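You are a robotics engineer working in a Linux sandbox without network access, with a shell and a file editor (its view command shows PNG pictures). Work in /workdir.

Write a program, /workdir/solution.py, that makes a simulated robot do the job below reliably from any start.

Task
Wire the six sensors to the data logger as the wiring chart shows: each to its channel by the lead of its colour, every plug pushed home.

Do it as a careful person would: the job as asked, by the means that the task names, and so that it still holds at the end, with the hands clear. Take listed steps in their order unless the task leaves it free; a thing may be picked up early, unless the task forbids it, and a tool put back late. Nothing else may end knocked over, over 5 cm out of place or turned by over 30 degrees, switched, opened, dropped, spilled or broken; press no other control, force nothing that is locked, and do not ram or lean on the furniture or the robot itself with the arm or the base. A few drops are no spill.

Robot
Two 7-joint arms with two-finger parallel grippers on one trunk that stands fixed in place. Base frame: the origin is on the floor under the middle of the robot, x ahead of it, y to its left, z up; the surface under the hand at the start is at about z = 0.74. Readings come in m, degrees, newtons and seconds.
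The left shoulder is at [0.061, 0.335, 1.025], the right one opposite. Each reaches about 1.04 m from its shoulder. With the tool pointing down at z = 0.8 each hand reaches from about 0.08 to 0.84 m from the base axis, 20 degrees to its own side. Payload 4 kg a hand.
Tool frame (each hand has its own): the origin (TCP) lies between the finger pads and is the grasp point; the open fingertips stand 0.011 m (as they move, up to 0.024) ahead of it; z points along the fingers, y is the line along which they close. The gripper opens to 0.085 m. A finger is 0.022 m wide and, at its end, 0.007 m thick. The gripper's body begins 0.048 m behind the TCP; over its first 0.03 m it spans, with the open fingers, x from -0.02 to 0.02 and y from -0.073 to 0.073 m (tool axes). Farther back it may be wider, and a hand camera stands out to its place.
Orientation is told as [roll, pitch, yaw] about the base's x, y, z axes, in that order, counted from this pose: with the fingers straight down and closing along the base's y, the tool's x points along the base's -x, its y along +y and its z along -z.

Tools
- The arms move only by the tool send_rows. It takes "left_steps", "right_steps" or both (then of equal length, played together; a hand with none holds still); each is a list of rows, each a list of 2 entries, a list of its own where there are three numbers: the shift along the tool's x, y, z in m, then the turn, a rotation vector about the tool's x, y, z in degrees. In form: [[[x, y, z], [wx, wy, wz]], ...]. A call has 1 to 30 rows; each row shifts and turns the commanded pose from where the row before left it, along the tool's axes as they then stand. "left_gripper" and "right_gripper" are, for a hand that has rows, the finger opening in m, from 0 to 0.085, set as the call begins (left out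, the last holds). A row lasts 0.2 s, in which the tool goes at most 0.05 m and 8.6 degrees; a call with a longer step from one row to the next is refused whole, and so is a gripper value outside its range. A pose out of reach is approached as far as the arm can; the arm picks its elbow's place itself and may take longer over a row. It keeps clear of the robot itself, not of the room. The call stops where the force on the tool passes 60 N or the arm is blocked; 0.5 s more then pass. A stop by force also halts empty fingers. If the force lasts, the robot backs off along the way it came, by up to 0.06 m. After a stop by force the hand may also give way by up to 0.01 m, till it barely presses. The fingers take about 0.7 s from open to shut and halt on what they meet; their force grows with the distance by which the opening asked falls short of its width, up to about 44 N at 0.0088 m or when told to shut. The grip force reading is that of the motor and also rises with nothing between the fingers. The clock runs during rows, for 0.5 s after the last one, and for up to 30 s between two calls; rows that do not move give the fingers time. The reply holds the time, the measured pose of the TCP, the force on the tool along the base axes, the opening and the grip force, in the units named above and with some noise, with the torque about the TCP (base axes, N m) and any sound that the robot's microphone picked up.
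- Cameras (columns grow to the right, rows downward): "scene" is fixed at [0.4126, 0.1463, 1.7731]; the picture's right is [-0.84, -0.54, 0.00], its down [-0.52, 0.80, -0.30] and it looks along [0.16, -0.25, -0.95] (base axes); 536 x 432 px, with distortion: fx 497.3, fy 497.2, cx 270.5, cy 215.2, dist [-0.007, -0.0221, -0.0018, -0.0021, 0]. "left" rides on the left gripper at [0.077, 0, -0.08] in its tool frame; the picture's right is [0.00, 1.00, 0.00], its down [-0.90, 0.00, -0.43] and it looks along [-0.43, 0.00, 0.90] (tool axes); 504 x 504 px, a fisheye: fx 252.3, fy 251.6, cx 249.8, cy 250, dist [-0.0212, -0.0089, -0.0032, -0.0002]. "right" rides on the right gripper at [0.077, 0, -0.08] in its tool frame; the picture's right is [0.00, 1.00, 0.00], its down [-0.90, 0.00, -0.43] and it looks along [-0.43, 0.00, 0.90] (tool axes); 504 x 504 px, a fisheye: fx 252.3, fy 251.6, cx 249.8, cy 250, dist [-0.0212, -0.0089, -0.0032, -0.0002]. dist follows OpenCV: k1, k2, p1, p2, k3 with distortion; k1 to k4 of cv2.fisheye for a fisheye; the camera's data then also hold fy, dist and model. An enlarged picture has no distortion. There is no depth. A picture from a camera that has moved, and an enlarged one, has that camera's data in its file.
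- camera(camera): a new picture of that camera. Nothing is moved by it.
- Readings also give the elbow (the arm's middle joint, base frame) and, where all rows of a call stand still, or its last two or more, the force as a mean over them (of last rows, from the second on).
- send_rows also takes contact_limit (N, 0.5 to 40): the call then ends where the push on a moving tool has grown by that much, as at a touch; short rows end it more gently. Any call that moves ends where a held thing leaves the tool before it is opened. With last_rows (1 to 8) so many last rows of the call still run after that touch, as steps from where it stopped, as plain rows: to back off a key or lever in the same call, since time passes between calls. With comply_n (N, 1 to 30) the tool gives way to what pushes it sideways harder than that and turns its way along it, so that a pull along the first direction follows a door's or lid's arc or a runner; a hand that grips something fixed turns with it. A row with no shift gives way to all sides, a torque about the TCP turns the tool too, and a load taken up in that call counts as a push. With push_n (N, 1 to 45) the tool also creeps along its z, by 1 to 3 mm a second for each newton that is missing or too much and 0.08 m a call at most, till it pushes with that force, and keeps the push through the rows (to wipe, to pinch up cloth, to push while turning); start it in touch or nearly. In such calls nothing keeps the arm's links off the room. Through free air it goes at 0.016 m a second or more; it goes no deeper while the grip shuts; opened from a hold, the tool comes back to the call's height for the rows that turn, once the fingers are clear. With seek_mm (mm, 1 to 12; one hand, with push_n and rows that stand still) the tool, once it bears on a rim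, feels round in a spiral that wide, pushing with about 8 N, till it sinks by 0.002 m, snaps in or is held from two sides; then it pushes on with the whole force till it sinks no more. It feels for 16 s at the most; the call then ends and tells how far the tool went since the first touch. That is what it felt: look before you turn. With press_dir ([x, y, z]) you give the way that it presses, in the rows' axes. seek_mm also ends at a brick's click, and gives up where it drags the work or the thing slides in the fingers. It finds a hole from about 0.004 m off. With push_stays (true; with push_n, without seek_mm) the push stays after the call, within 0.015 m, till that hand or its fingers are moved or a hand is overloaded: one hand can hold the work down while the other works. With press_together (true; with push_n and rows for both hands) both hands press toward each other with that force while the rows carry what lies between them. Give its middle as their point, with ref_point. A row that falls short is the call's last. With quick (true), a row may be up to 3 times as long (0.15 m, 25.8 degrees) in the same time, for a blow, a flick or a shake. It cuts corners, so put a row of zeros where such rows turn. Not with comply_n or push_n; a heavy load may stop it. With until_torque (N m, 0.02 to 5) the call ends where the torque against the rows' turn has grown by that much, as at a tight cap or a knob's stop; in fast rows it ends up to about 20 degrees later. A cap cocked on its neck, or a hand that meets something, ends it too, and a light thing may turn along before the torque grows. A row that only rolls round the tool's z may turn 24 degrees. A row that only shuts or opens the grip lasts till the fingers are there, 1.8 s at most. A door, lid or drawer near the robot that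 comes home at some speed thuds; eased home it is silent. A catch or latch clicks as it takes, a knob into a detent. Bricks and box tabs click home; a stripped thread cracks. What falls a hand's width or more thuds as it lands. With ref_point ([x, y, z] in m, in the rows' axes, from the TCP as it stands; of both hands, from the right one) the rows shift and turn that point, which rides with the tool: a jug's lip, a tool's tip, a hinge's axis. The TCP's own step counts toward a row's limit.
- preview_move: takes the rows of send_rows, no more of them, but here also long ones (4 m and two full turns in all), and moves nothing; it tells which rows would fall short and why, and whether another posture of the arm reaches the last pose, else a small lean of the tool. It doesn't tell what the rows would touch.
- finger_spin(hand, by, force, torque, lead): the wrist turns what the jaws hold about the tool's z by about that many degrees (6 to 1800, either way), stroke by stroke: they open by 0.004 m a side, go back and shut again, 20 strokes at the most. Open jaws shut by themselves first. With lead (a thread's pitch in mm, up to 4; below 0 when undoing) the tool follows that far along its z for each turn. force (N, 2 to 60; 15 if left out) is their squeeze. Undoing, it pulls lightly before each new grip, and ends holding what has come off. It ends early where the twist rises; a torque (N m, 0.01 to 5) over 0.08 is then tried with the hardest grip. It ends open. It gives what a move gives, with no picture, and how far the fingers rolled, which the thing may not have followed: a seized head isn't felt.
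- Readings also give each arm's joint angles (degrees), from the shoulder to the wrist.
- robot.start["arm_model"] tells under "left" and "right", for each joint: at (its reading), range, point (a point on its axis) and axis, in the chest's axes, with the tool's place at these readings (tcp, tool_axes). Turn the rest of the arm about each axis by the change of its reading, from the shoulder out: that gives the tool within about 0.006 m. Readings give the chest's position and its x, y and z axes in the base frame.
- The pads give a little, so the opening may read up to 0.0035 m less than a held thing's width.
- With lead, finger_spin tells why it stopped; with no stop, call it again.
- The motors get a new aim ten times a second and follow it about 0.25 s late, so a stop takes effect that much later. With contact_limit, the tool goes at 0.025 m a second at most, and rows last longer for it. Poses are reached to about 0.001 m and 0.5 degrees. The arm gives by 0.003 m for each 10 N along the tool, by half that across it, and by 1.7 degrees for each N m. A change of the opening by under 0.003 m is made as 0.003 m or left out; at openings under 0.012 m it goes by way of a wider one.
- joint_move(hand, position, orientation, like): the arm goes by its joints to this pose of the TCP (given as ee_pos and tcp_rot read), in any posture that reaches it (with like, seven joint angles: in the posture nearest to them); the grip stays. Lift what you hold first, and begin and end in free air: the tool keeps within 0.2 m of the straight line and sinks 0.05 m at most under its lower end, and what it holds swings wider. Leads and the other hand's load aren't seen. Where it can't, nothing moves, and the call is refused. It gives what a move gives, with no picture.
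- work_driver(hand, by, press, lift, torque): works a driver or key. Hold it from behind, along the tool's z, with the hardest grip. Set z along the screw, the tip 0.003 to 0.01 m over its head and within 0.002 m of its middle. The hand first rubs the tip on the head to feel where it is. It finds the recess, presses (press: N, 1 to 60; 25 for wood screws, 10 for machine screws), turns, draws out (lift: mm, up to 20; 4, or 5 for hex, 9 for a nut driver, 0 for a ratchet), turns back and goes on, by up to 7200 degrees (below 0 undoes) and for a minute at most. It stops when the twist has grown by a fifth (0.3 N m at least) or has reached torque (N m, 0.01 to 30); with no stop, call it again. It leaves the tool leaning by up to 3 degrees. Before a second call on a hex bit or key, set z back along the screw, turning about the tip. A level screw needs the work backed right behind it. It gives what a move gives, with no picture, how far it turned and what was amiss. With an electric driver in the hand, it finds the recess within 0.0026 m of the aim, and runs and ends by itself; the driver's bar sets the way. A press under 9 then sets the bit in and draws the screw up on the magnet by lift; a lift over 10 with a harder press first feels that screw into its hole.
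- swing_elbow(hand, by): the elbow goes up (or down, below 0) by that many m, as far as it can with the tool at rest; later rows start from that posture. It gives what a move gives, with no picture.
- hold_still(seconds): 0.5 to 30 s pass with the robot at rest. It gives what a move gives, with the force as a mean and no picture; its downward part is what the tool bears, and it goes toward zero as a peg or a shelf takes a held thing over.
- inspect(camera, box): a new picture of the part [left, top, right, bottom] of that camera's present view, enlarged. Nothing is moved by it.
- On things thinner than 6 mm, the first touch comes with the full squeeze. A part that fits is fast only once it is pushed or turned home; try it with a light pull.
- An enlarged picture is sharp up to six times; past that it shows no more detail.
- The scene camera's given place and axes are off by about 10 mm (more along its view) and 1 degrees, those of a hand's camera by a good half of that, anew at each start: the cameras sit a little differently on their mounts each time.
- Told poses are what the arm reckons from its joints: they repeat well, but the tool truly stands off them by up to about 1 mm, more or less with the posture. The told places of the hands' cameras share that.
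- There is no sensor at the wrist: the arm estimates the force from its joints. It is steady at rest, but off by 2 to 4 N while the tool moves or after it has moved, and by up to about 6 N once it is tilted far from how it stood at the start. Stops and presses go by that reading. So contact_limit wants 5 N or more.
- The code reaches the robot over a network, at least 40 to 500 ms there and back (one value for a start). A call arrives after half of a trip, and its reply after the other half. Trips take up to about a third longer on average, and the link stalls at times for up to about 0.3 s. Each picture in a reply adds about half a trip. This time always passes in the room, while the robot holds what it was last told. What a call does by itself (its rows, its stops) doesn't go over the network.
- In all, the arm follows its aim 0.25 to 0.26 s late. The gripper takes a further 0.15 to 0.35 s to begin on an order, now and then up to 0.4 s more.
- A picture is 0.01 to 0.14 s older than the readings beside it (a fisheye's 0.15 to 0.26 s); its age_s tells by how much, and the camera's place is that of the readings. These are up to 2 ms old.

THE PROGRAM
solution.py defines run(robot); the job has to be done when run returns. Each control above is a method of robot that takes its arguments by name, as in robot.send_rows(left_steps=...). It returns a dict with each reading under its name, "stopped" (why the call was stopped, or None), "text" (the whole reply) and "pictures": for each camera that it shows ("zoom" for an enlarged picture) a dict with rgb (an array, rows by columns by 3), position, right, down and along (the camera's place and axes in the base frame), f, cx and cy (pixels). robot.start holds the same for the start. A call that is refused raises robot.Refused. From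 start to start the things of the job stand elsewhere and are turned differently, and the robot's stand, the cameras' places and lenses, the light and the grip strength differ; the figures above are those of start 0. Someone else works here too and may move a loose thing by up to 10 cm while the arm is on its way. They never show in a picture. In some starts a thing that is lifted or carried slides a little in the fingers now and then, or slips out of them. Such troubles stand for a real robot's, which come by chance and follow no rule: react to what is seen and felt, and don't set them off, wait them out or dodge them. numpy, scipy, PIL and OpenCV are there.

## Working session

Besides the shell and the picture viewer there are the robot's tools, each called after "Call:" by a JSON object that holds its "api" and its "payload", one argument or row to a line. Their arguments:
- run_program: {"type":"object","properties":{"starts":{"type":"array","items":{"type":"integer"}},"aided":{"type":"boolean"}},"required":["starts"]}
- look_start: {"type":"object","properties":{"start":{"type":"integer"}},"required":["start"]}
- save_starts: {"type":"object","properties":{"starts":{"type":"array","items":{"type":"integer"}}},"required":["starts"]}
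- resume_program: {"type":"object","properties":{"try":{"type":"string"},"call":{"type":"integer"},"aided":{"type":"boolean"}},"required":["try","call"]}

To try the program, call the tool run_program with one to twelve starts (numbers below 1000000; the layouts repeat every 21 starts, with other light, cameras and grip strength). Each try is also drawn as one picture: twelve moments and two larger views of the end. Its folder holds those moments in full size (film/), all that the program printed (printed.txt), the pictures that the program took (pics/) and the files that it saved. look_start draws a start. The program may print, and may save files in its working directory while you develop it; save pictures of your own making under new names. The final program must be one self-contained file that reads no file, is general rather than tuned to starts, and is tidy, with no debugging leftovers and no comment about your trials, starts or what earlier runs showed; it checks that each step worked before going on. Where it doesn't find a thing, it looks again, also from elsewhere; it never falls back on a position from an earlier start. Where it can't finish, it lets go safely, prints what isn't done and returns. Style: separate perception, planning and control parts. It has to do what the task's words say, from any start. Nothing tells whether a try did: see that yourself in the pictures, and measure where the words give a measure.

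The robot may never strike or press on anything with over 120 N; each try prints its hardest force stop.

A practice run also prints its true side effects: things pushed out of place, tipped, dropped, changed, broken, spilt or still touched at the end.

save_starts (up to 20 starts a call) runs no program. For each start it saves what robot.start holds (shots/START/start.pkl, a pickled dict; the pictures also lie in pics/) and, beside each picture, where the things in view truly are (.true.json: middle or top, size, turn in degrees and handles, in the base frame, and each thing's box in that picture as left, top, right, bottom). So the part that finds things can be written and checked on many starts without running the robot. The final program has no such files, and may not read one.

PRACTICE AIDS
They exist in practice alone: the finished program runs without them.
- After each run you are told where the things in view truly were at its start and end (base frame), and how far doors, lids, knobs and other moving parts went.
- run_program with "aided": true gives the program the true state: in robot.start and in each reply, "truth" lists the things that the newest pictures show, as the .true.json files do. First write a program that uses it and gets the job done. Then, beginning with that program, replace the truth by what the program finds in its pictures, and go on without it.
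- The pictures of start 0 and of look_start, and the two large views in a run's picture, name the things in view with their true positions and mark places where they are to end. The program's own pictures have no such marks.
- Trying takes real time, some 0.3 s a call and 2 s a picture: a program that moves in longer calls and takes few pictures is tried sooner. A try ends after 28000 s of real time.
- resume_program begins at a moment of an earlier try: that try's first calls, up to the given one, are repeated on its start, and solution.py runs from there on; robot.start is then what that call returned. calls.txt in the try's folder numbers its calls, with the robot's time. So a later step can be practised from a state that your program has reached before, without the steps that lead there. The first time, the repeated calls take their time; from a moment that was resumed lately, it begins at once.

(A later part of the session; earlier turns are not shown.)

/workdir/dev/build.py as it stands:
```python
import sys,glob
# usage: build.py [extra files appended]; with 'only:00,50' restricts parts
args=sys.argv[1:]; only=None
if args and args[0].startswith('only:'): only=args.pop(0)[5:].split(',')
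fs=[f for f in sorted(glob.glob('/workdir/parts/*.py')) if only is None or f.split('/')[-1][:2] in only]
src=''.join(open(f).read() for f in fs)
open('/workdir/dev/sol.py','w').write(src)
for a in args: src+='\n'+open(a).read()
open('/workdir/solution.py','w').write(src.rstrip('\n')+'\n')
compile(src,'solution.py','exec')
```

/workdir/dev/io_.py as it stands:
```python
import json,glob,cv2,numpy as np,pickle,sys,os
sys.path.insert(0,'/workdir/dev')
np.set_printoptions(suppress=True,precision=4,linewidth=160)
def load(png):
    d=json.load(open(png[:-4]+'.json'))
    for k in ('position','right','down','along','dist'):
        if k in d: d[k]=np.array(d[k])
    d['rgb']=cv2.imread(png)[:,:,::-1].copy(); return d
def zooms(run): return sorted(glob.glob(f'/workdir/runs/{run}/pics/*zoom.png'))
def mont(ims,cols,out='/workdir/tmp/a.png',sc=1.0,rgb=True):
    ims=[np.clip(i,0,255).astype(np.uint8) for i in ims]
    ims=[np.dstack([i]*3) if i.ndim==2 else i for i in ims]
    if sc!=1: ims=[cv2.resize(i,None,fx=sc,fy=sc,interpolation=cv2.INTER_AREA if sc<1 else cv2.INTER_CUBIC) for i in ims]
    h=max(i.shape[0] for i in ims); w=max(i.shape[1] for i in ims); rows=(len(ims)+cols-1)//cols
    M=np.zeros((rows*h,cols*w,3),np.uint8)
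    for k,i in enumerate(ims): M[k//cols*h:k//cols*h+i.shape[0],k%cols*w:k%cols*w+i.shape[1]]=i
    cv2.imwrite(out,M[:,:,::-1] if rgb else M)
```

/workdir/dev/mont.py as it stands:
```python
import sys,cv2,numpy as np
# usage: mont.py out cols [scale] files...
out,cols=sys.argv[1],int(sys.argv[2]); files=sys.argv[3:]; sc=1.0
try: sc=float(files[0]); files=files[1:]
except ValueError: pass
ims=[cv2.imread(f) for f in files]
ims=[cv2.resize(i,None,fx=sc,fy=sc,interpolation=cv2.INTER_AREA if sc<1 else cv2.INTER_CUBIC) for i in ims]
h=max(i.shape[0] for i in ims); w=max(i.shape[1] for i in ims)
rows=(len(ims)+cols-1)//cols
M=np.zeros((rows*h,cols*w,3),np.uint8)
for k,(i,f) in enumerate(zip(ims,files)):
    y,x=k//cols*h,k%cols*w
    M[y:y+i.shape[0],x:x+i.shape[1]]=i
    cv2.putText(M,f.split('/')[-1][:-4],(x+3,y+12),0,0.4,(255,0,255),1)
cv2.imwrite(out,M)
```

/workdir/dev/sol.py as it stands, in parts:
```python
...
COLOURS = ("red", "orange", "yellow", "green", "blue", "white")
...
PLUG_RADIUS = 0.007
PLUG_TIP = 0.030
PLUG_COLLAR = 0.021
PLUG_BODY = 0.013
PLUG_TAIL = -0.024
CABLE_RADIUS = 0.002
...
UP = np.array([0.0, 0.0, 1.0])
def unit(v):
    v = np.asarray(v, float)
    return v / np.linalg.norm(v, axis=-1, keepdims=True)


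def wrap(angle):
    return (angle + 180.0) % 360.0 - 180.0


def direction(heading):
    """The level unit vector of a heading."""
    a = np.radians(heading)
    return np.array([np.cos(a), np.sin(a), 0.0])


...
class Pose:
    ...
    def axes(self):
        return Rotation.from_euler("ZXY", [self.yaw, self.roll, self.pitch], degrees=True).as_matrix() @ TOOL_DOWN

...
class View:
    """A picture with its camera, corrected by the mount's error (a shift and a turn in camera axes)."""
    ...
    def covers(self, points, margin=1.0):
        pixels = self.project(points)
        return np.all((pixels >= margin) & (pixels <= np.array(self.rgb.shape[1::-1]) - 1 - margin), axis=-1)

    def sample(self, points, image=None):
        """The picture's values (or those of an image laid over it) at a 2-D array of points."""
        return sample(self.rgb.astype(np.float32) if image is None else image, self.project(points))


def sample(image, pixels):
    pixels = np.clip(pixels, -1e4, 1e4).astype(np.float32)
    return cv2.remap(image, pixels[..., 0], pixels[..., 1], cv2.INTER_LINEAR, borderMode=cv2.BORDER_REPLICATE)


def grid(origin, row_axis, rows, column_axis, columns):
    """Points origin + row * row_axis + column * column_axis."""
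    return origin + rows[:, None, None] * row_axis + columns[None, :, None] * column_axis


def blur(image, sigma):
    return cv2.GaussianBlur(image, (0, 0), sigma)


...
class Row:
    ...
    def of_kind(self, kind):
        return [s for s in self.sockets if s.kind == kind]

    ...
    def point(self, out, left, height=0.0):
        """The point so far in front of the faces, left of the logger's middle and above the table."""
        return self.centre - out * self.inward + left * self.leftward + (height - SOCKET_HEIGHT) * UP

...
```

View /workdir/tmp/a.png

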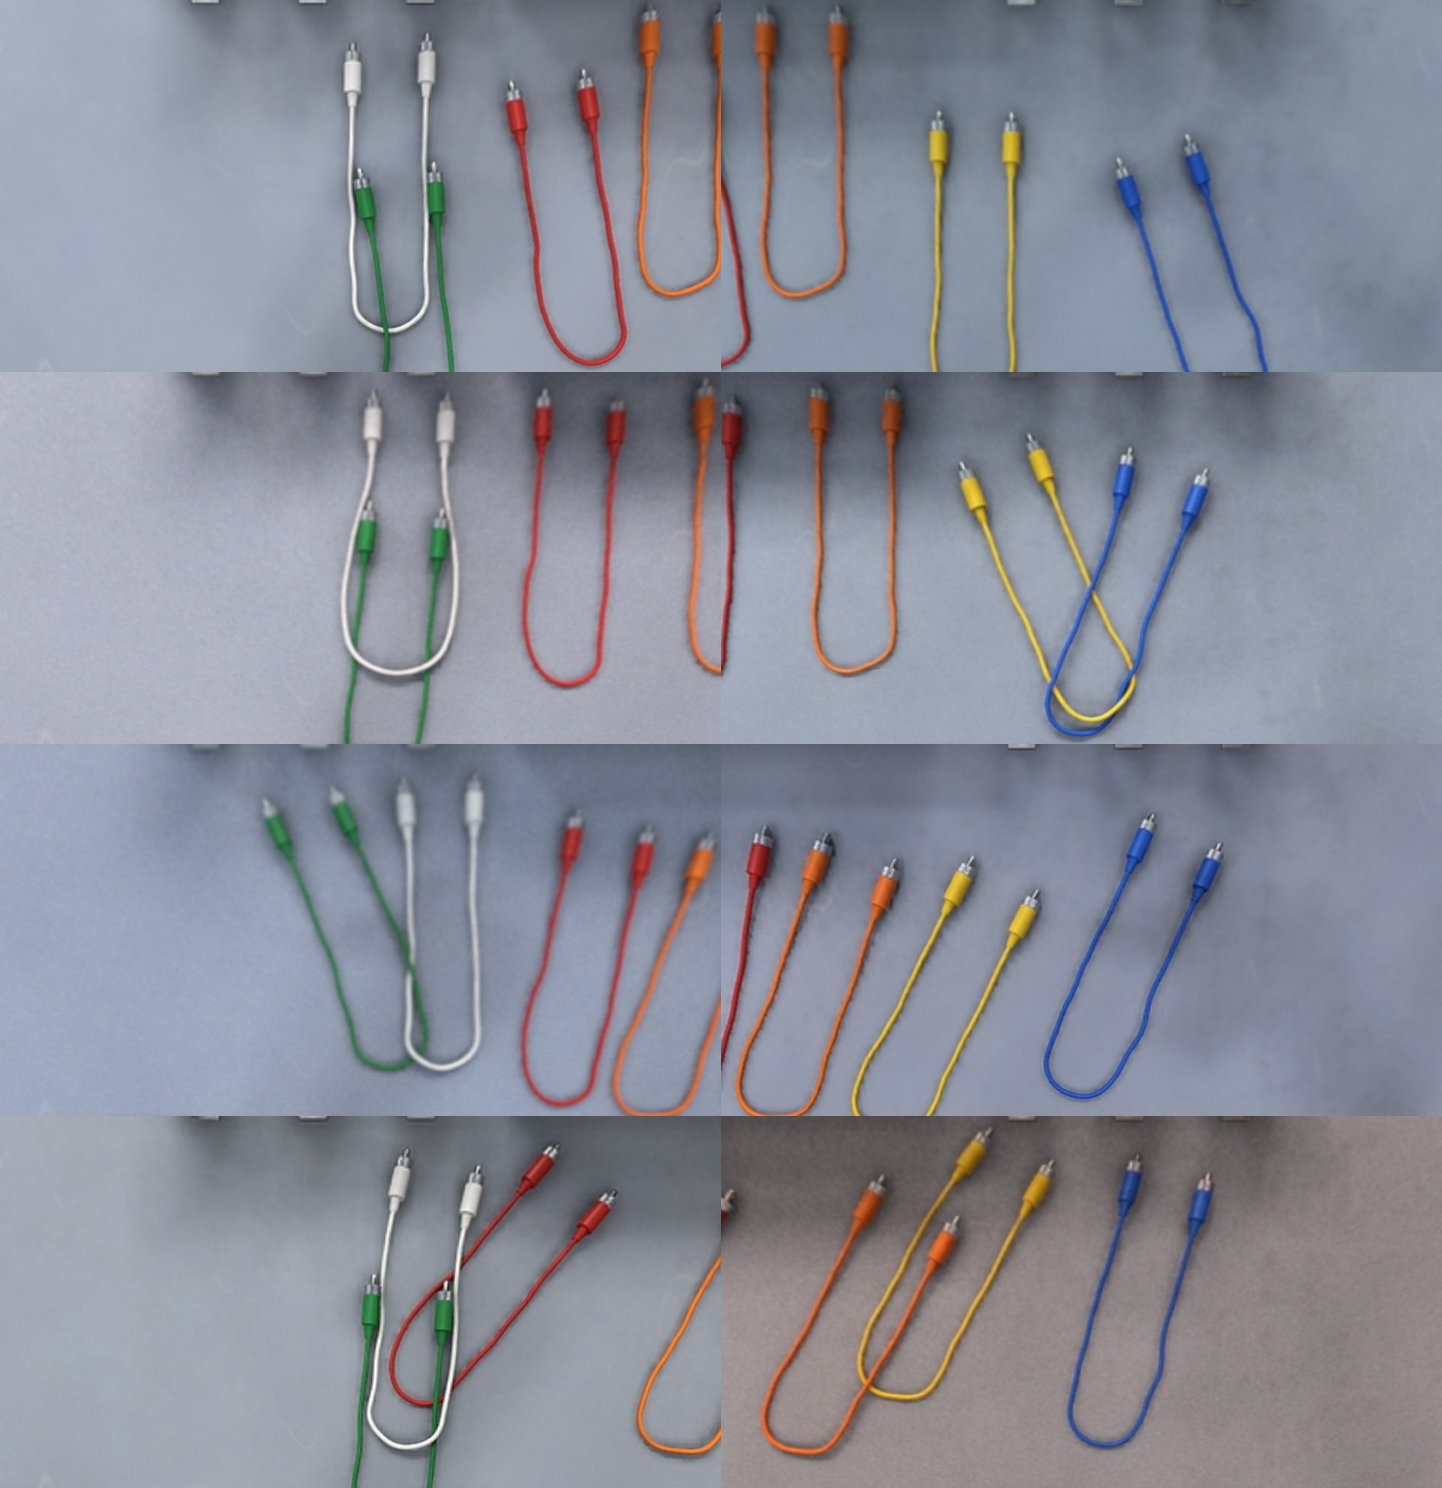

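```bash
cd /workdir && cat > parts/20_chart.py <<'EOF'


# =============================================================================
# Perception: colours and the wiring chart
# =============================================================================

HUE = {"red": 0.0, "orange": 19.0, "yellow": 46.0, "green": 130.0, "blue": -139.0}
CHROMA = {"red": 0.68, "orange": 0.78, "yellow": 0.92, "green": 0.44, "blue": 0.65}
NAME_SIZE = (96, 20)


def colour_shares(relative):
    """How far each pixel is of each saturated colour (0 to 1), from colours relative to a neutral ground."""
    red, green, blue = np.moveaxis(relative, -1, 0)
    a, b = red - (green + blue) / 2, 0.866 * (green - blue)
    hue, chroma = np.degrees(np.arctan2(b, a)), np.hypot(a, b)
    distances = np.stack([np.abs(wrap(hue - h)) for h in HUE.values()])
    nearest, close = distances.argmin(axis=0), distances.min(axis=0) < 35
    return {colour: np.minimum(chroma / CHROMA[colour], 1.0) * (close & (nearest == i))
            for i, colour in enumerate(HUE)}


def name_pattern(patch):
    """The dark lettering in a light patch, cut out and scaled so that names can be compared."""
    ink = 1.0 - patch / np.percentile(patch, 85)
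    solid = ink > 0.5 * np.percentile(ink, 97)
    parts, _ = ndimage.label(solid)
    framing = np.unique(np.concatenate([parts[0], parts[-1], parts[:, 0], parts[:, -1]]))
    letters = solid & ~np.isin(parts, framing)
    if letters.sum() < 20:
        return np.zeros(np.prod(NAME_SIZE))
    columns = np.nonzero(letters.any(axis=0))[0]
    rows = np.nonzero(letters.sum(axis=1) > 0.3 * letters.sum(axis=1).max())[0]
    cut = cv2.resize(ink[rows[0]:rows[-1] + 1, columns[0]:columns[-1] + 1], NAME_SIZE, interpolation=cv2.INTER_AREA)
    cut = blur(cut, 1.2)
    return unit((cut - cut.mean()).ravel())


def sensor_names(row, socket, views):
    """The name on a sensor's label, once from each view that shows all of it."""
    points = grid(socket.position, UP, np.arange(0.037, 0.015, -0.0003), row.leftward, np.arange(0.029, -0.029, -0.0003))
    return [name_pattern(view.sample(points).mean(axis=2)) for view in views if view.covers(points).all()]


def chart_points(row, step=0.001):
    """A grid over the leaning board behind the logger, upright as one reads it."""
    upward = unit(0.5 * row.inward + 0.866 * UP)
    return grid(row.point(-0.24, 0.0, 0.17), upward, np.arange(0.13, -0.13, -step),
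                row.leftward, np.arange(0.27, -0.27, -step))


def find_chart_boxes(masks):
    """Each colour's box as (column, row, width, height): the patches that stand best in one line."""
    options = []
    for mask in masks.values():
        solid = cv2.morphologyEx(mask.astype(np.uint8), cv2.MORPH_OPEN, np.ones((9, 9)))
        solid = cv2.morphologyEx(np.pad(solid, 30), cv2.MORPH_CLOSE, np.ones((1, 25)))[30:-30, 30:-30]
        stats = cv2.connectedComponentsWithStats(solid)[2][1:]
        options.append([(x + (w - 1) / 2, y + (h - 1) / 2, w, h) for x, y, w, h, _ in stats
                        if 35 < w < 90 and 2 * h < w][:6])

    def untidiness(boxes):
        x, y, width, height = np.array(boxes).T
        return np.std(y - np.polyval(np.polyfit(x, y, 1), x)) + np.std(width) + np.std(height)

    best = min(itertools.product(*options), key=untidiness, default=None)
    return None if best is None or untidiness(best) > 8 else dict(zip(masks, np.array(best)))


def slot_options(columns):
    """The ways to see five places as a line of six, each as (misfit, slots, middle, pitch). White has the gap."""
    order = sorted(columns, key=columns.get)
    options = []
    for gap in range(len(COLOURS)):
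        slots = {colour: i + (i >= gap) for i, colour in enumerate(order)}
        numbers, places = np.array(list(slots.values())) - 2.5, np.array([columns[c] for c in order])
        pitch, middle = np.polyfit(numbers, places, 1)
        options.append((np.abs(places - middle - pitch * numbers).max() / pitch, dict(slots, white=gap), middle, pitch))
    return options


def read_chart(view, row):
    """For each colour: its box's place in the chart, the name in that box, and its channel (counted from 0)."""
    image = view.sample(chart_points(row))
    ground = np.median(image[60:200, 170:370].reshape(-1, 3), axis=0)
    masks = {colour: share > 0.55 for colour, share in colour_shares(image / ground).items()}
    boxes = find_chart_boxes(masks)
    if boxes is None:
        return None
    x, y, width, height = np.array(list(boxes.values())).T
    line, width, height = np.polyfit(x, y, 1), np.median(width), np.median(height)
    ends = {}
    for colour, mask in masks.items():
        rows, columns = np.nonzero(cv2.morphologyEx(mask.astype(np.uint8), cv2.MORPH_OPEN, np.ones((3, 3))))
        depth = rows - np.polyval(line, columns)
        traced = (columns > x.min()) & (columns < x.max()) & (depth > height) & (depth < 3 * width)
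        if not traced.any():
            return None
        ends[colour] = columns[traced & (depth > depth[traced].max() - 5)].mean()

    def misfit(pair):
        (box_misfit, _, box_middle, _), (end_misfit, _, end_middle, end_pitch) = pair
        return box_misfit + end_misfit + 0.5 * abs(box_middle - end_middle) / end_pitch

    best = min(itertools.product(slot_options({c: box[0] for c, box in boxes.items()}), slot_options(ends)), key=misfit)
    if misfit(best) > 0.4:
        return None
    (_, places, middle, pitch), (_, channels, _, _) = best
    across, down = np.meshgrid(np.arange(-0.54, 0.54, 0.005) * width, np.arange(-2.1, -0.55, 0.025) * height)
    points, chart = chart_points(row).astype(np.float32), {}
    for colour in COLOURS:
        columns = boxes.get(colour, [middle + pitch * (places[colour] - 2.5)])[0] + across
        cell = sample(points, np.stack([columns, np.polyval(line, columns) + down], axis=-1))
        chart[colour] = (places[colour], name_pattern(view.sample(cell).mean(axis=2)), channels[colour])
    return chart


def assign_colours(row, chart, views):
    """Give every socket the colour that the chart asks for. Returns False if the names don't match."""
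    sensors, channels = row.of_kind("sensor"), row.of_kind("channel")
    likeness = np.zeros((len(sensors), len(COLOURS)))
    for i, sensor in enumerate(sensors):
        for name in sensor_names(row, sensor, views):
            likeness[i] = np.maximum(likeness[i], [name @ chart[colour][1] for colour in COLOURS])
    pairs = linear_sum_assignment(-likeness)
    if np.sort(likeness[pairs])[1] < 0.6:
        return False
    for i, j in zip(*pairs):
        sensors[i].colour = channels[chart[COLOURS[j]][2]].colour = COLOURS[j]
    return True
EOF
python dev/build.py only:00,10,20,50; cd dev; cat > t4.py <<'EOF'
from io_ import *
from sol import *
ims=[]
for st in (1,2,6,7,10,15,16,18):
    pics,C,(row,err)=pickle.load(open(f'/workdir/tmp/sv{st}.pkl','rb'))
    v=[View(p,err[h]) for h,t,p in pics if t=='chart'][0]
    ch=read_chart(v,row)
    ims.append(v.sample(chart_points(row)))
    if ch is None: print(st,None); continue
    views=[View(p,err[h]) for h,t,p in pics if t=='close']
    L=np.array([[max(n@ch[c][1] for n in sensor_names(row,s,views)) for c in sorted(ch,key=lambda c:ch[c][0])] for s in row.of_kind('sensor')])
    print(st,assign_colours(row,ch,views),''.join(s.colour[:1] for s in row.sockets),np.diag(L).round(2),(L-np.diag(np.diag(L))).max().round(2))
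mont(ims,2)
EOF
python t4.py
```

```text
1 True rgyyrbgowbwo [0.97 0.94 0.98 0.96 0.99 0.97] 0.43
2 True rgyyrbgowbwo [0.94 0.95 0.97 0.98 0.99 0.96] 0.45
6 True rgyyrbgowbwo [0.23 0.95 0.97 0.96 0.99 0.95] 0.6
7 True rgyyrbgowbwo [0.98 0.96 0.97 0.96 0.98 0.96] 0.47
10 False  [ 0.96  0.93  0.96  0.09 -0.05  0.18] 0.72
15 True rgyyrbgowbwo [0.15 0.86 0.96 0.96 0.99 0.98] 0.57
16 True rgyyrbgowbwo [0.98 0.98 0.99 0.98 0.99 0.96] 0.43
18 True rgyyrbgowbwo [0.98 0.95 0.98 0.97 0.99 0.98] 0.43
```

View /workdir/tmp/a.png

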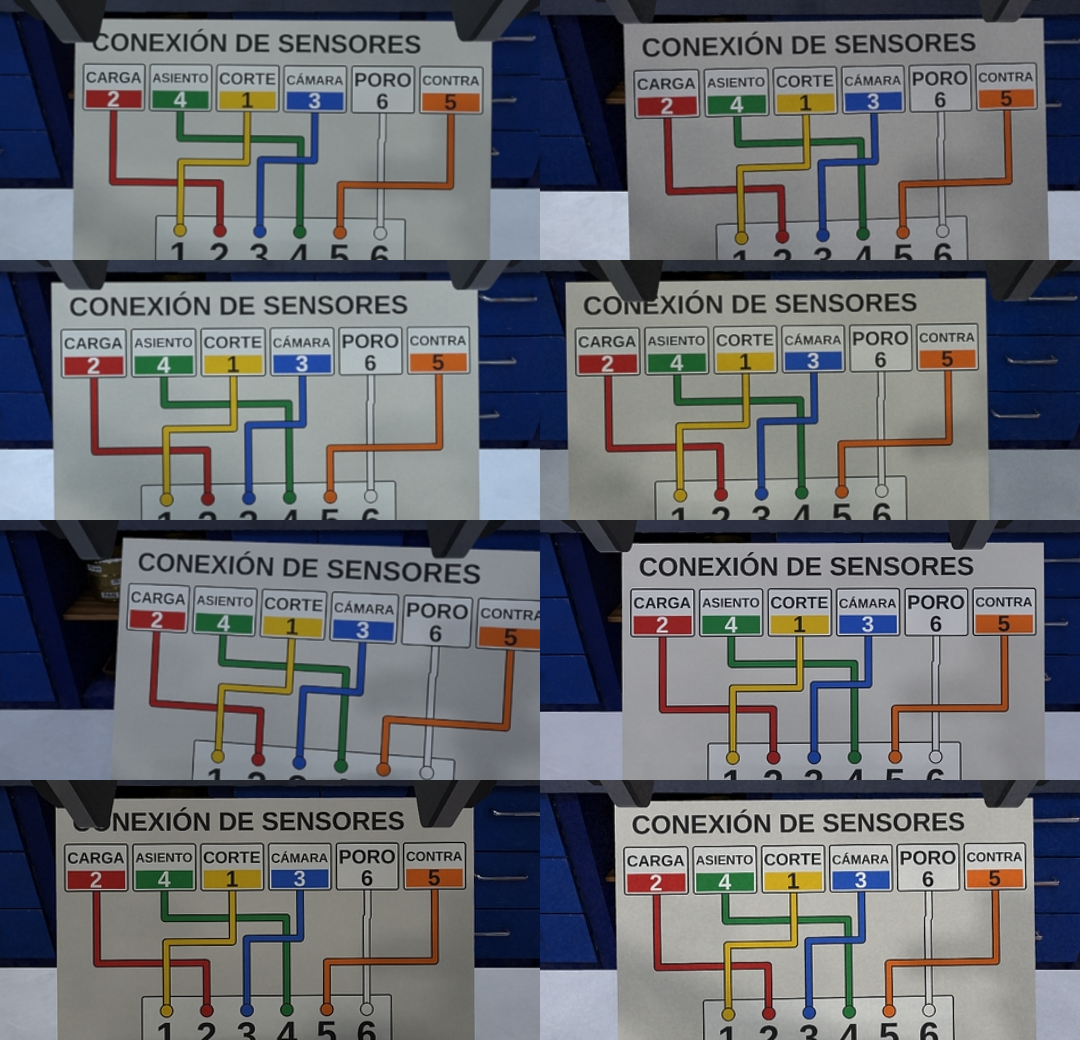

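```bash
cd /workdir && python - <<'EOF'
p='parts/20_chart.py'; s=open(p).read()
i=s.index('def name_pattern'); j=s.index('def chart_points')
s=s[:i]+'''def label_pictures(row, socket, views):
    """A sensor's name label, once from each view that shows all of it."""
    points = grid(socket.position, UP, np.arange(0.034, 0.019, -0.0004), row.leftward, np.arange(0.026, -0.026, -0.0004))
    return [view.sample(points).mean(axis=2) for view in views if view.covers(points).all()]


def name_likeness(label, cell):
    """How well a label's lettering matches that in a box of the chart, at its best size and place."""
    cell, best = blur(cell, 1.0), 0.0
    for width, stretch in itertools.product(np.arange(0.68, 0.9, 0.015) * cell.shape[1], (0.9, 1.0, 1.1)):
        size = (int(width), int(width * stretch * label.shape[0] / label.shape[1]))
        if size[1] <= cell.shape[0]:
            pattern = blur(cv2.resize(label, size, interpolation=cv2.INTER_AREA), 1.0)
            best = max(best, cv2.matchTemplate(cell, pattern, cv2.TM_CCOEFF_NORMED).max())
    return best


'''+s[j:]
s=s.replace('NAME_SIZE = (96, 20)\n','')
s=s.replace("np.arange(0.13, -0.13, -step),\n                row.leftward, np.arange(0.27, -0.27, -step))","np.arange(0.13, -0.16, -step),\n                row.leftward, np.arange(0.32, -0.32, -step))")
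s=s.replace("image[60:200, 170:370]","image[60:200, 220:420]")
i=s.index("    across, down = np.meshgrid"); j=s.index("def assign_colours")
s=s[:i]+'''    across, down = np.meshgrid(np.arange(-0.65, 0.65, 0.009) * width, np.arange(-0.6, -0.1, 0.009) * width)
    points, chart = chart_points(row).astype(np.float32), {}
    for colour in COLOURS:
        columns = boxes.get(colour, [middle + pitch * (places[colour] - 2.5)])[0] + across
        cell = sample(points, np.stack([columns - line[0] * down, np.polyval(line, columns) + down], axis=-1))
        chart[colour] = (view.sample(cell).mean(axis=2), channels[colour])
    return chart


'''+s[j:]
s=s.replace('''"""For each colour: its box's place in the chart, the name in that box, and its channel (counted from 0)."""''','''"""For each colour, a picture of the name in its box and its channel (from 0). None if the chart isn't clear."""''')
i=s.index("def assign_colours")
s=s[:i]+'''def assign_colours(row, chart, views):
    """Give every socket the colour that the chart asks for. Returns False if the names don't match."""
    sensors, channels = row.of_kind("sensor"), row.of_kind("channel")
    likeness = np.zeros((len(sensors), len(COLOURS)))
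    for i, sensor in enumerate(sensors):
        for label in label_pictures(row, sensor, views):
            likeness[i] = np.maximum(likeness[i], [name_likeness(label, chart[colour][0]) for colour in COLOURS])
    pairs = linear_sum_assignment(-likeness)
    if np.sort(likeness[pairs])[1] < 0.75:
        return False
    for i, j in zip(*pairs):
        sensors[i].colour = channels[chart[COLOURS[j]][1]].colour = COLOURS[j]
    return True
'''
open(p,'w').write(s)
EOF
python dev/build.py only:00,10,20,50; cd dev; cat > t4.py <<'EOF'
from io_ import *
from sol import *
import time
for st in (1,2,6,7,10,15,16,18):
    pics,C,(row,err)=pickle.load(open(f'/workdir/tmp/sv{st}.pkl','rb'))
    v=[View(p,err[h]) for h,t,p in pics if t=='chart'][0]
    ch=read_chart(v,row)
    if ch is None: print(st,None); continue
    views=[View(p,err[h]) for h,t,p in pics if t=='close']
    L=np.array([[max(name_likeness(n,ch[c][0]) for n in label_pictures(row,s,views)) for c in ('red','green','yellow','blue','white','orange')] for s in row.of_kind('sensor')])
    t=time.time()
    print(st,assign_colours(row,ch,views),''.join(s.colour[:1] for s in row.sockets),np.diag(L).round(2),(L-np.diag(np.diag(L))).max().round(2),time.time()-t)
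EOF
python t4.py
```

```text
1 True rgyyrbgowbwo [0.97 0.96 0.98 0.97 0.99 0.98] 0.87 3.0379891395568848
2 True rgyyrbgowbwo [0.97 0.97 0.97 0.97 0.99 0.97] 0.69 3.2141857147216797
6 True rgyyrbgowbwo [0.98 0.98 0.98 0.98 0.99 0.96] 0.8 2.461400032043457
7 True rgyyrbgowbwo [0.98 0.97 0.98 0.97 0.97 0.97] 0.72 2.8279967308044434
10 True rgyyrbgowbwo [0.97 0.95 0.97 0.98 0.98 0.97] 0.85 2.7164461612701416
15 True rgyyrbgowbwo [0.96 0.93 0.96 0.98 0.99 0.98] 0.81 3.032135009765625
16 True rgyyrbgowbwo [0.98 0.98 0.98 0.97 0.98 0.97] 0.75 3.110445737838745
18 True rgyyrbgowbwo [0.98 0.97 0.96 0.98 0.98 0.95] 0.79 2.8787286281585693
```

```bash
cd /workdir && python - <<'EOF'
p='parts/20_chart.py'; s=open(p).read()
i=s.index('def label_pictures'); j=s.index('def name_likeness')
s=s[:i]+'''def label_picture(row, socket, views):
    """A sensor's name label, as the median of the views that show all of it."""
    points = grid(socket.position, UP, np.arange(0.034, 0.019, -0.0004), row.leftward, np.arange(0.026, -0.026, -0.0004))
    labels = [view.sample(points).mean(axis=2) for view in views if view.covers(points).all()]
    labels = [label / label.mean() for label in labels] or [np.zeros(points.shape[:2])]
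    return np.median(labels, axis=0).astype(np.float32)


'''+s[j:]
i=s.index("    likeness = np.zeros"); j=s.index("    pairs = linear")
s=s[:i]+'''    labels = [label_picture(row, sensor, views) for sensor in sensors]
    likeness = np.array([[name_likeness(label, chart[colour][0]) for colour in COLOURS] for label in labels])
'''+s[j:]
open(p,'w').write(s)
EOF
python dev/build.py only:00,10,20,50; cd dev; sed -i "s/max(name_likeness(n,ch\[c\]\[0\]) for n in label_pictures(row,s,views))/name_likeness(label_picture(row,s,views),ch[c][0])/" t4.py; python t4.py
```

```text
1 True rgyyrbgowbwo [0.97 0.96 0.96 0.97 0.98 0.95] 0.87 0.8566238880157471
2 True rgyyrbgowbwo [0.97 0.96 0.96 0.97 0.98 0.98] 0.69 0.8380985260009766
6 True rgyyrbgowbwo [0.98 0.97 0.97 0.98 0.98 0.96] 0.79 0.8372201919555664
7 True rgyyrbgowbwo [0.68 0.96 0.98 0.97 0.96 0.97] 0.73 0.8398952484130859
10 True rgyyrbgowbwo [0.97 0.96 0.97 0.98 0.97 0.97] 0.85 0.8313343524932861
15 True rgyyrbgowbwo [0.94 0.91 0.93 0.96 0.97 0.93] 0.8 0.8417472839355469
16 True rgyyrbgowbwo [0.94 0.97 0.95 0.96 0.96 0.96] 0.74 0.8470296859741211
18 True rgyyrbgowbwo [0.94 0.97 0.97 0.97 0.98 0.95] 0.79 0.8480072021484375
```

```bash
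cd /workdir/dev && python - <<'EOF'
from io_ import *
from sol import *
ims=[]
for st in (1,7):
    pics,C,(row,err)=pickle.load(open(f'/workdir/tmp/sv{st}.pkl','rb'))
    v=[View(p,err[h]) for h,t,p in pics if t=='chart'][0]
    ch=read_chart(v,row); views=[View(p,err[h]) for h,t,p in pics if t=='close']
    cs=('red','green','yellow','blue','white','orange')
    ims+=[ch[c][0] for c in cs]+[label_picture(row,s,views)*120 for s in row.of_kind('sensor')]
    print(np.array([[name_likeness(label_picture(row,s,views),ch[c][0]) for c in cs] for s in row.of_kind('sensor')]).round(2))
mont(ims,6,sc=1.5)
EOF
```

```text
[[0.97 0.53 0.5  0.67 0.45 0.68]
 [0.52 0.96 0.47 0.63 0.38 0.59]
 [0.57 0.63 0.96 0.55 0.63 0.87]
 [0.57 0.6  0.5  0.97 0.41 0.7 ]
 [0.45 0.59 0.68 0.44 0.98 0.47]
 [0.58 0.58 0.47 0.69 0.42 0.95]]
[[0.68 0.43 0.42 0.44 0.33 0.47]
 [0.51 0.96 0.5  0.64 0.38 0.61]
 [0.57 0.6  0.98 0.53 0.66 0.73]
 [0.55 0.57 0.48 0.97 0.39 0.7 ]
 [0.48 0.54 0.66 0.43 0.96 0.41]
 [0.57 0.57 0.47 0.68 0.41 0.97]]
```

View /workdir/tmp/a.png

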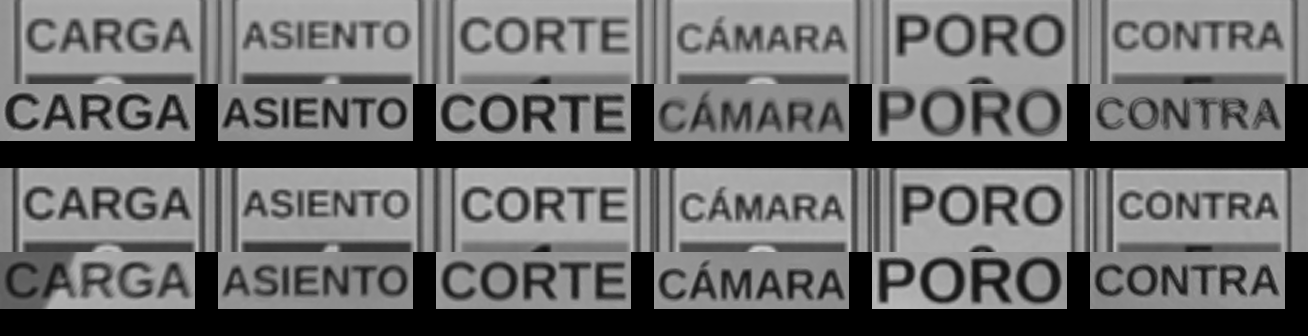

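```bash
cd /workdir && python - <<'EOF'
p='parts/20_chart.py'; s=open(p).read()
i=s.index('def label_picture'); j=s.index('def name_likeness')
s=s[:i]+'''def label_pictures(row, socket, views):
    """A sensor's name label, once from each view that takes in all of it."""
    points = grid(socket.position, UP, np.arange(0.034, 0.019, -0.0004), row.leftward, np.arange(0.026, -0.026, -0.0004))
    return [view.sample(points).mean(axis=2) for view in views if view.covers(points).all()]


'''+s[j:]
i=s.index("    labels = [label_picture(row"); j=s.index("    pairs = linear")
s=s[:i]+'''    likeness = np.zeros((len(sensors), len(COLOURS)))
    for i, sensor in enumerate(sensors):
        for label in label_pictures(row, sensor, views):
            likeness[i] = np.maximum(likeness[i], [name_likeness(label, chart[colour][0]) for colour in COLOURS])
'''+s[j:]
s=s.replace("np.arange(0.68, 0.9, 0.015)","np.arange(0.74, 0.88, 0.015)").replace("(0.9, 1.0, 1.1)","(0.92, 1.06)")
open(p,'w').write(s)
EOF
python dev/build.py only:00,10,20,50; cd dev; sed -i "s/name_likeness(label_picture(row,s,views),ch\[c\]\[0\])/max(name_likeness(n,ch[c][0]) for n in label_pictures(row,s,views))/" t4.py; python t4.py
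```

```text
1 True rgyyrbgowbwo [0.97 0.96 0.97 0.97 0.97 0.97] 0.7 1.356844425201416
2 True rgyyrbgowbwo [0.95 0.97 0.99 0.97 0.98 0.97] 0.68 1.4096248149871826
6 True rgyyrbgowbwo [0.98 0.98 0.98 0.97 0.98 0.96] 0.7 1.0981566905975342
7 True rgyyrbgowbwo [0.98 0.96 0.99 0.97 0.97 0.96] 0.69 1.307692289352417
10 True rgyyrbgowbwo [0.98 0.95 0.97 0.97 0.97 0.9 ] 0.84 1.2550873756408691
15 True rgyyrbgowbwo [0.96 0.93 0.96 0.97 0.98 0.98] 0.66 1.3340463638305664
16 True rgyyrbgowbwo [0.98 0.98 0.98 0.97 0.98 0.97] 0.66 1.3528964519500732
18 True rgyyrbgowbwo [0.97 0.97 0.97 0.98 0.98 0.95] 0.66 1.2968811988830566
```

```bash
cd /workdir && for r in 006 007 008 009 010; do echo $r $(ls runs/${r}_start0/pics | grep zoom.png); done; python dev/mont.py tmp/a.png 3 1.0 $(ls runs/006_start0/pics/*zoom.png runs/007_start0/pics/*zoom.png | head -6)
```

```text
006 031_zoom.png 038_zoom.png 055_zoom.png 056_zoom.png 060_zoom.png 062_zoom.png
007
008
009 031_zoom.png 038_zoom.png 044_zoom.png 051_zoom.png 057_zoom.png 063_zoom.png 069_zoom.png 075_zoom.png 082_zoom.png 088_zoom.png 094_zoom.png
010 004_zoom.png 006_zoom.png 010_zoom.png 017_zoom.pngls: cannot access 'runs/007_start0/pics/*zoom.png': No such file or directory
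```

View /workdir/tmp/a.png

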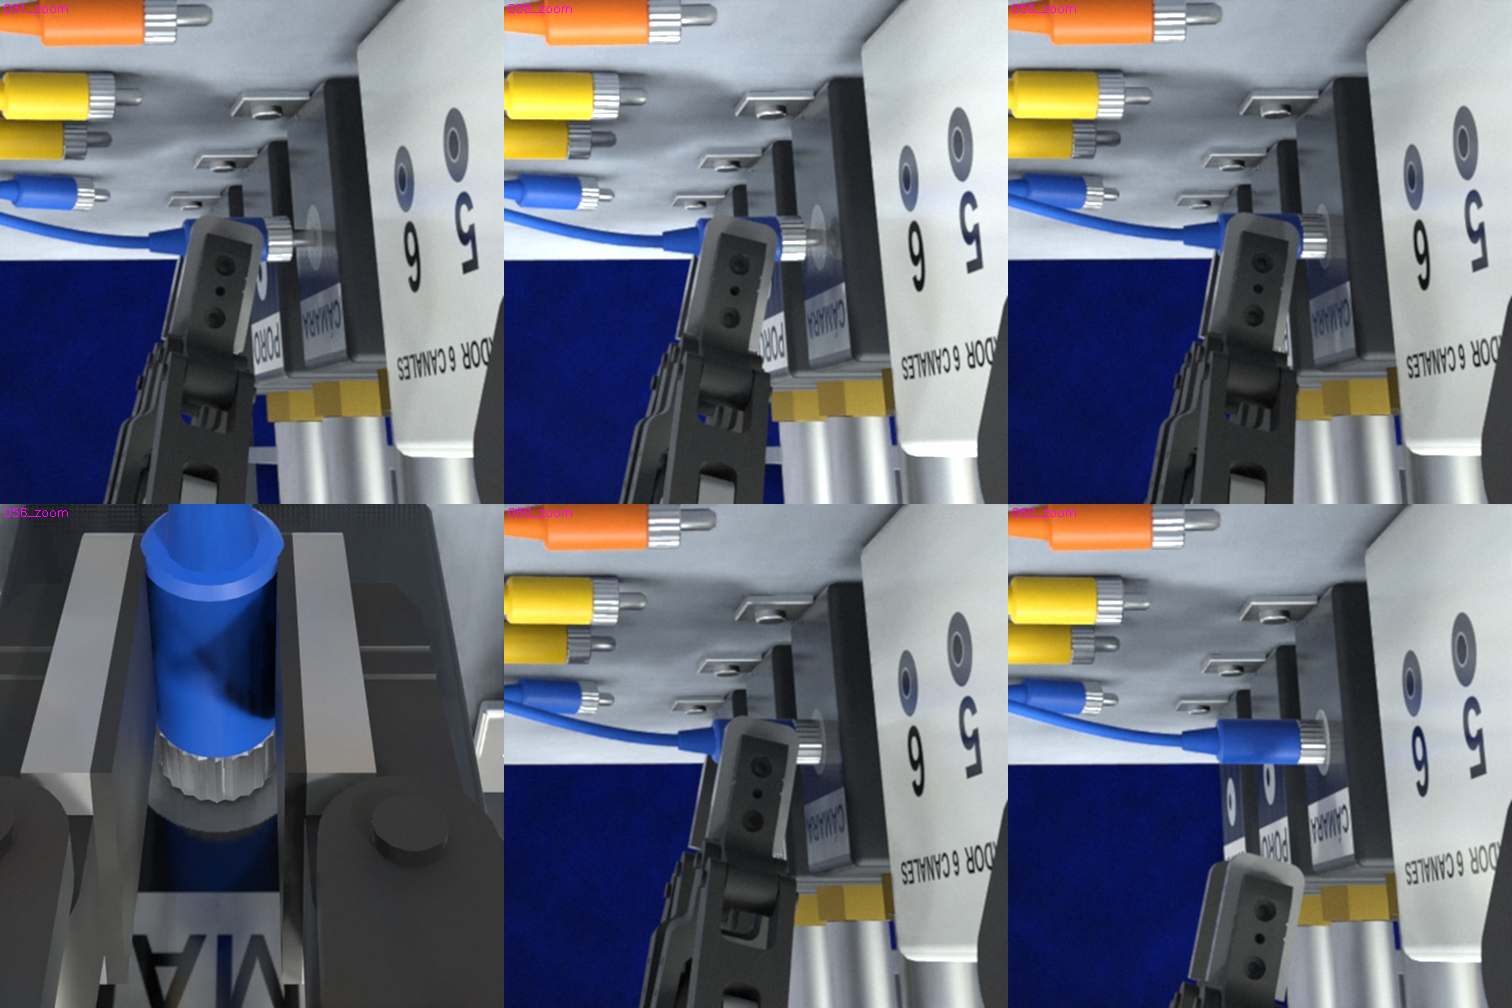

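```bash
cd /workdir && cat > parts/30_table.py <<'EOF'


# =============================================================================
# Perception: leads on the table
# =============================================================================

@dataclass(eq=False)
class Plug:
    """A plug that lies loose: the middle of its body, and where its pin points."""
    colour: str
    position: np.ndarray
    heading: float
    score: float = 0.0


def lead_shares(image, seen, step):
    """How far each pixel of a picture of the table shows each lead."""
    shrink = step / 0.004
    small = cv2.resize(image, None, fx=shrink, fy=shrink, interpolation=cv2.INTER_AREA)
    ground = cv2.medianBlur(np.clip(small, 1, 255).astype(np.uint8), 13).astype(np.float32)
    ground = cv2.resize(blur(ground, 1.0), image.shape[1::-1])
    relative = blur(image, 0.0005 / step) / ground
    shares = colour_shares(relative)
    tint = np.maximum(np.maximum(0.95 - relative[..., 2], np.ptp(relative, axis=-1) - 0.4), 0.0)
    warmth = np.clip((relative[..., 0] - relative[..., 2]) / 0.04, 0.0, 1.0)
    shares["white"] = np.clip((relative[..., 0] - 1.07) / 0.16, 0.0, 1.0) * np.clip(1.0 - tint / 0.08, 0.0, 1.0) * warmth
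    lit = seen & (ground.mean(axis=-1) > 45)
    return {colour: (np.where(share > 0.2, share, 0.0) * lit).astype(np.float32) for colour, share in shares.items()}


def plug_template():
    """Places around a plug (along, across), and whether its colour is expected there, as weights."""
    along, across = (a.ravel() for a in np.meshgrid(np.arange(-0.036, 0.024, 0.001), np.arange(-0.012, 0.0121, 0.001)))
    taper = np.interp(along, [PLUG_TAIL, -PLUG_BODY], [CABLE_RADIUS, 0.0042])
    radius = np.where(along > PLUG_BODY, -1.0, np.where(along >= -PLUG_BODY, PLUG_RADIUS, taper))
    inside = np.abs(across) <= radius
    around = ~inside & (np.abs(across) <= np.maximum(radius, 0.005) + 0.004) & (along < PLUG_COLLAR)
    weights = np.where(inside, 1.0 / inside.sum(), -1.0 / around.sum())
    return np.column_stack([along, across])[inside | around], weights[inside | around]


class TableMap:
    """Where each lead's colour lies on the table, as seen from above by one or more views."""

    TEMPLATE, WEIGHTS = plug_template()

    def __init__(self, row, views, out_range, left_range, step):
        self.row, self.step = row, step
        self.origin = row.point(out_range[0], left_range[1], PLUG_RADIUS)
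        self.axes = np.stack([-row.leftward, -row.inward], axis=1)
        self.points = grid(self.origin, -row.inward, np.arange(0, np.ptp(out_range), step),
                           -row.leftward, np.arange(0, np.ptp(left_range), step))
        self.shares = {colour: np.zeros(self.points.shape[:2], np.float32) for colour in COLOURS}
        nearest = np.full(self.points.shape[:2], np.inf)
        for view in views:
            seen = view.covers(self.points)
            distance = np.where(seen, np.linalg.norm(self.points - view.position, axis=-1), np.inf)
            for colour, share in lead_shares(view.sample(self.points), seen, step).items():
                self.shares[colour] = np.where(distance < nearest, share, self.shares[colour])
            nearest = np.minimum(nearest, distance)
        self.seen = np.isfinite(nearest).astype(np.float32)

    def at(self, layer, points):
        pixels = (np.asarray(points) - self.origin) @ self.axes / self.step
        return ndimage.map_coordinates(layer, [pixels[..., 1], pixels[..., 0]], order=1)

    def others(self, colour):
        return np.max([share for other, share in self.shares.items() if other != colour], axis=0)

    def find_plugs(self, colour):
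        """The likeliest plugs of a colour, best first."""
        own = np.clip(1.6 * self.shares[colour] - 0.3, 0.0, 1.0)
        evidence = np.maximum(own, 0.45 * np.clip(1.6 * self.others(colour) - 0.3, 0.0, 1.0))
        thick = blur(own, 0.0045 / self.step)
        peaks = (thick == ndimage.maximum_filter(thick, int(0.012 / self.step))) & (thick > 0.45)
        order = np.argsort(-thick[peaks])[:8]
        plugs = []
        for plug in sorted((self._fit_plug(colour, evidence, p) for p in self.points[peaks][order]), key=lambda p: -p.score):
            if plug.score > 0.5 and all(np.linalg.norm(plug.position - p.position) > 0.0125 for p in plugs):
                plugs.append(plug)
        return plugs

    def _fit_plug(self, colour, evidence, near):
        def scores(trials):
            """Each trial is a shift in x and y (mm) and a heading."""
            cos, sin = np.cos(np.radians(trials[:, 2:])), np.sin(np.radians(trials[:, 2:]))
            along, across = self.TEMPLATE.T
            points = np.stack([near[0] + trials[:, :1] / 1000 + cos * along - sin * across,
                               near[1] + trials[:, 1:2] / 1000 + sin * along + cos * across], axis=-1)
            return sample(evidence, (points - self.origin[:2]) @ self.axes[:2] / self.step) @ self.WEIGHTS

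        trials = np.array([[*(shift * direction(h)[:2]), h] for h in range(0, 360, 10) for shift in range(-9, 10, 3)])
        best = trials[scores(trials).argmax()]
        pattern = np.array(list(itertools.product((-2, -1, 0, 1, 2), repeat=3))) * [1.0, 1.0, 3.0]
        for scale in (1.0, 0.5, 0.25, 0.12):
            trials = best + scale * pattern
            best = trials[scores(trials).argmax()]
        return Plug(colour, near + np.append(best[:2] / 1000, 0.0), float(wrap(best[2])), float(scores(best[None])[0]))
EOF
python dev/build.py only:00,10,20,30,50; cd dev; cat > viz.py <<'EOF'
from io_ import *
from sol import *
PAL={'red':(230,30,30),'orange':(255,140,0),'yellow':(255,240,0),'green':(0,190,60),'blue':(40,90,255),'white':(255,255,255)}
def paint(m,plugs=(),lines=()):
    im=np.zeros(m.seen.shape+(3,),np.float32)+30*m.seen[...,None]
    for c,s in m.shares.items(): im=im+s[...,None]*np.array(PAL[c])*.85
    im=np.clip(im,0,255).astype(np.uint8).copy()
    px=lambda p:tuple(np.round((p-m.origin)@m.axes/m.step).astype(int).tolist())
    for p in plugs:
        cv2.line(im,px(p.position),px(p.position+PLUG_TIP*direction(p.heading)),(255,0,255),1)
        cv2.putText(im,'%d'%(p.score*100),px(p.position+[0,-.009,0]),0,.35,(0,255,255),1)
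    for l in lines:
        for q in l[::2]: cv2.circle(im,px(q),1,(0,255,255),-1)
    return im
EOF
cat > t5.py <<'EOF'
from viz import *
import time
ims=[]
for st in (1,2,6,7,10,15,16,18):
    pics,C,(row,err)=pickle.load(open(f'/workdir/tmp/sv{st}.pkl','rb'))
    t0=time.time()
    m=TableMap(row,[View(p,err[h]) for h,t,p in pics if t=='table'],(0.01,0.38),(-.58,.58),0.001)
    t1=time.time()
    P=[p for c in COLOURS for p in m.find_plugs(c)]
    t2=time.time()
    T=json.load(open(glob.glob(f'/workdir/shots/{st}/pics/*scene.true.json')[0]))
    T=T if isinstance(T,list) else T['things']
    E=[]
    for t in T:
        if 'plug' in t['name']:
            c=t['name'].split()[0]; q=np.array(t['middle'])
            p=min((p for p in P if p.colour==c),key=lambda p:np.linalg.norm(p.position-q))
            e=p.position+.003*direction(p.heading)-q
            E.append((e@direction(p.heading)*1000,e@direction(p.heading+90)*1000,(p.heading-90-t['turn']+90)%180-90))
    E=np.array(E); print(st,len(P),round(t1-t0,2),round(t2-t1,2),E.mean(0).round(1),abs(E).max(0).round(1),min(p.score for p in P))
    ims.append(paint(m,P))
mont(ims[:2]+ims[5:7],1)
EOF
head -c 600 $(ls ../shots/1/pics/*scene.true.json); echo; python t5.py
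```

```text
{"time_s": 0.0, "things": [{"name": "red lead", "centre": [0.371, -0.01, 0.743], "corners": [[0.287, -0.008, 0.742], [0.296, -0.048, 0.742], [0.476, -0.022, 0.747], [0.466, 0.037, 0.747]], "top_z": 0.747, "box": [207, 227, 269, 301]}, {"name": "red plug", "centre": [0.49, 0.041, 0.747], "size": [0.014, 0.014, 0.054], "yaw": -80.0, "tilt": 90, "foot_top_z": [0.74, 0.754], "box": [196, 223, 209, 242]}, {"name": "red plug", "centre": [0.5, -0.018, 0.747], "size": [0.014, 0.014, 0.054], "yaw": -80.0, "tilt": 90, "foot_top_z": [0.74, 0.754], "box": [216, 210, 229, 228]}, {"name": "green lead", "cenTraceback (most recent call last):
  File "/workdir/dev/t5.py", line 16, in <module>
    c=t['name'].split()[0]; q=np.array(t['middle'])
                                       ~^^^^^^^^^^
KeyError: 'middle'
```

```bash
cd /workdir/dev && sed -i "s/t\['middle'\]/t['centre']/; s/t\['turn'\]/t['yaw']/" t5.py && python t5.py
```

```text
1 15 0.29 0.5 [ 1.2  0.4 -0.1] [5.4 1.  1.5] 0.5028608052620134
2 17 0.26 0.35 [ 1.6  0.1 -0.1] [4.3 1.2 2. ] 0.5034367219278701
6 14 0.24 0.4 [1.6 0.6 0.4] [3.7 1.8 2.1] 0.5618795155888983
7 16 0.25 0.45 [ 1.  -0.6 -0.1] [2.3 2.1 1.6] 0.5420718454062627
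10 17 0.24 0.35 [2.5 0.7 0.3] [3.8 1.4 1.2] 0.5026420308591977
15 16 0.25 0.31 [ 1.7  0.7 -0.2] [4.2 2.3 1.4] 0.5114620978528274
16 15 0.24 0.29 [1.8 0.5 0.4] [3.4 1.  1.5] 0.5431511004708561
18 14 0.25 0.36 [1.5 0.5 0.1] [6.3 1.1 0.9] 0.5107929275151757
```

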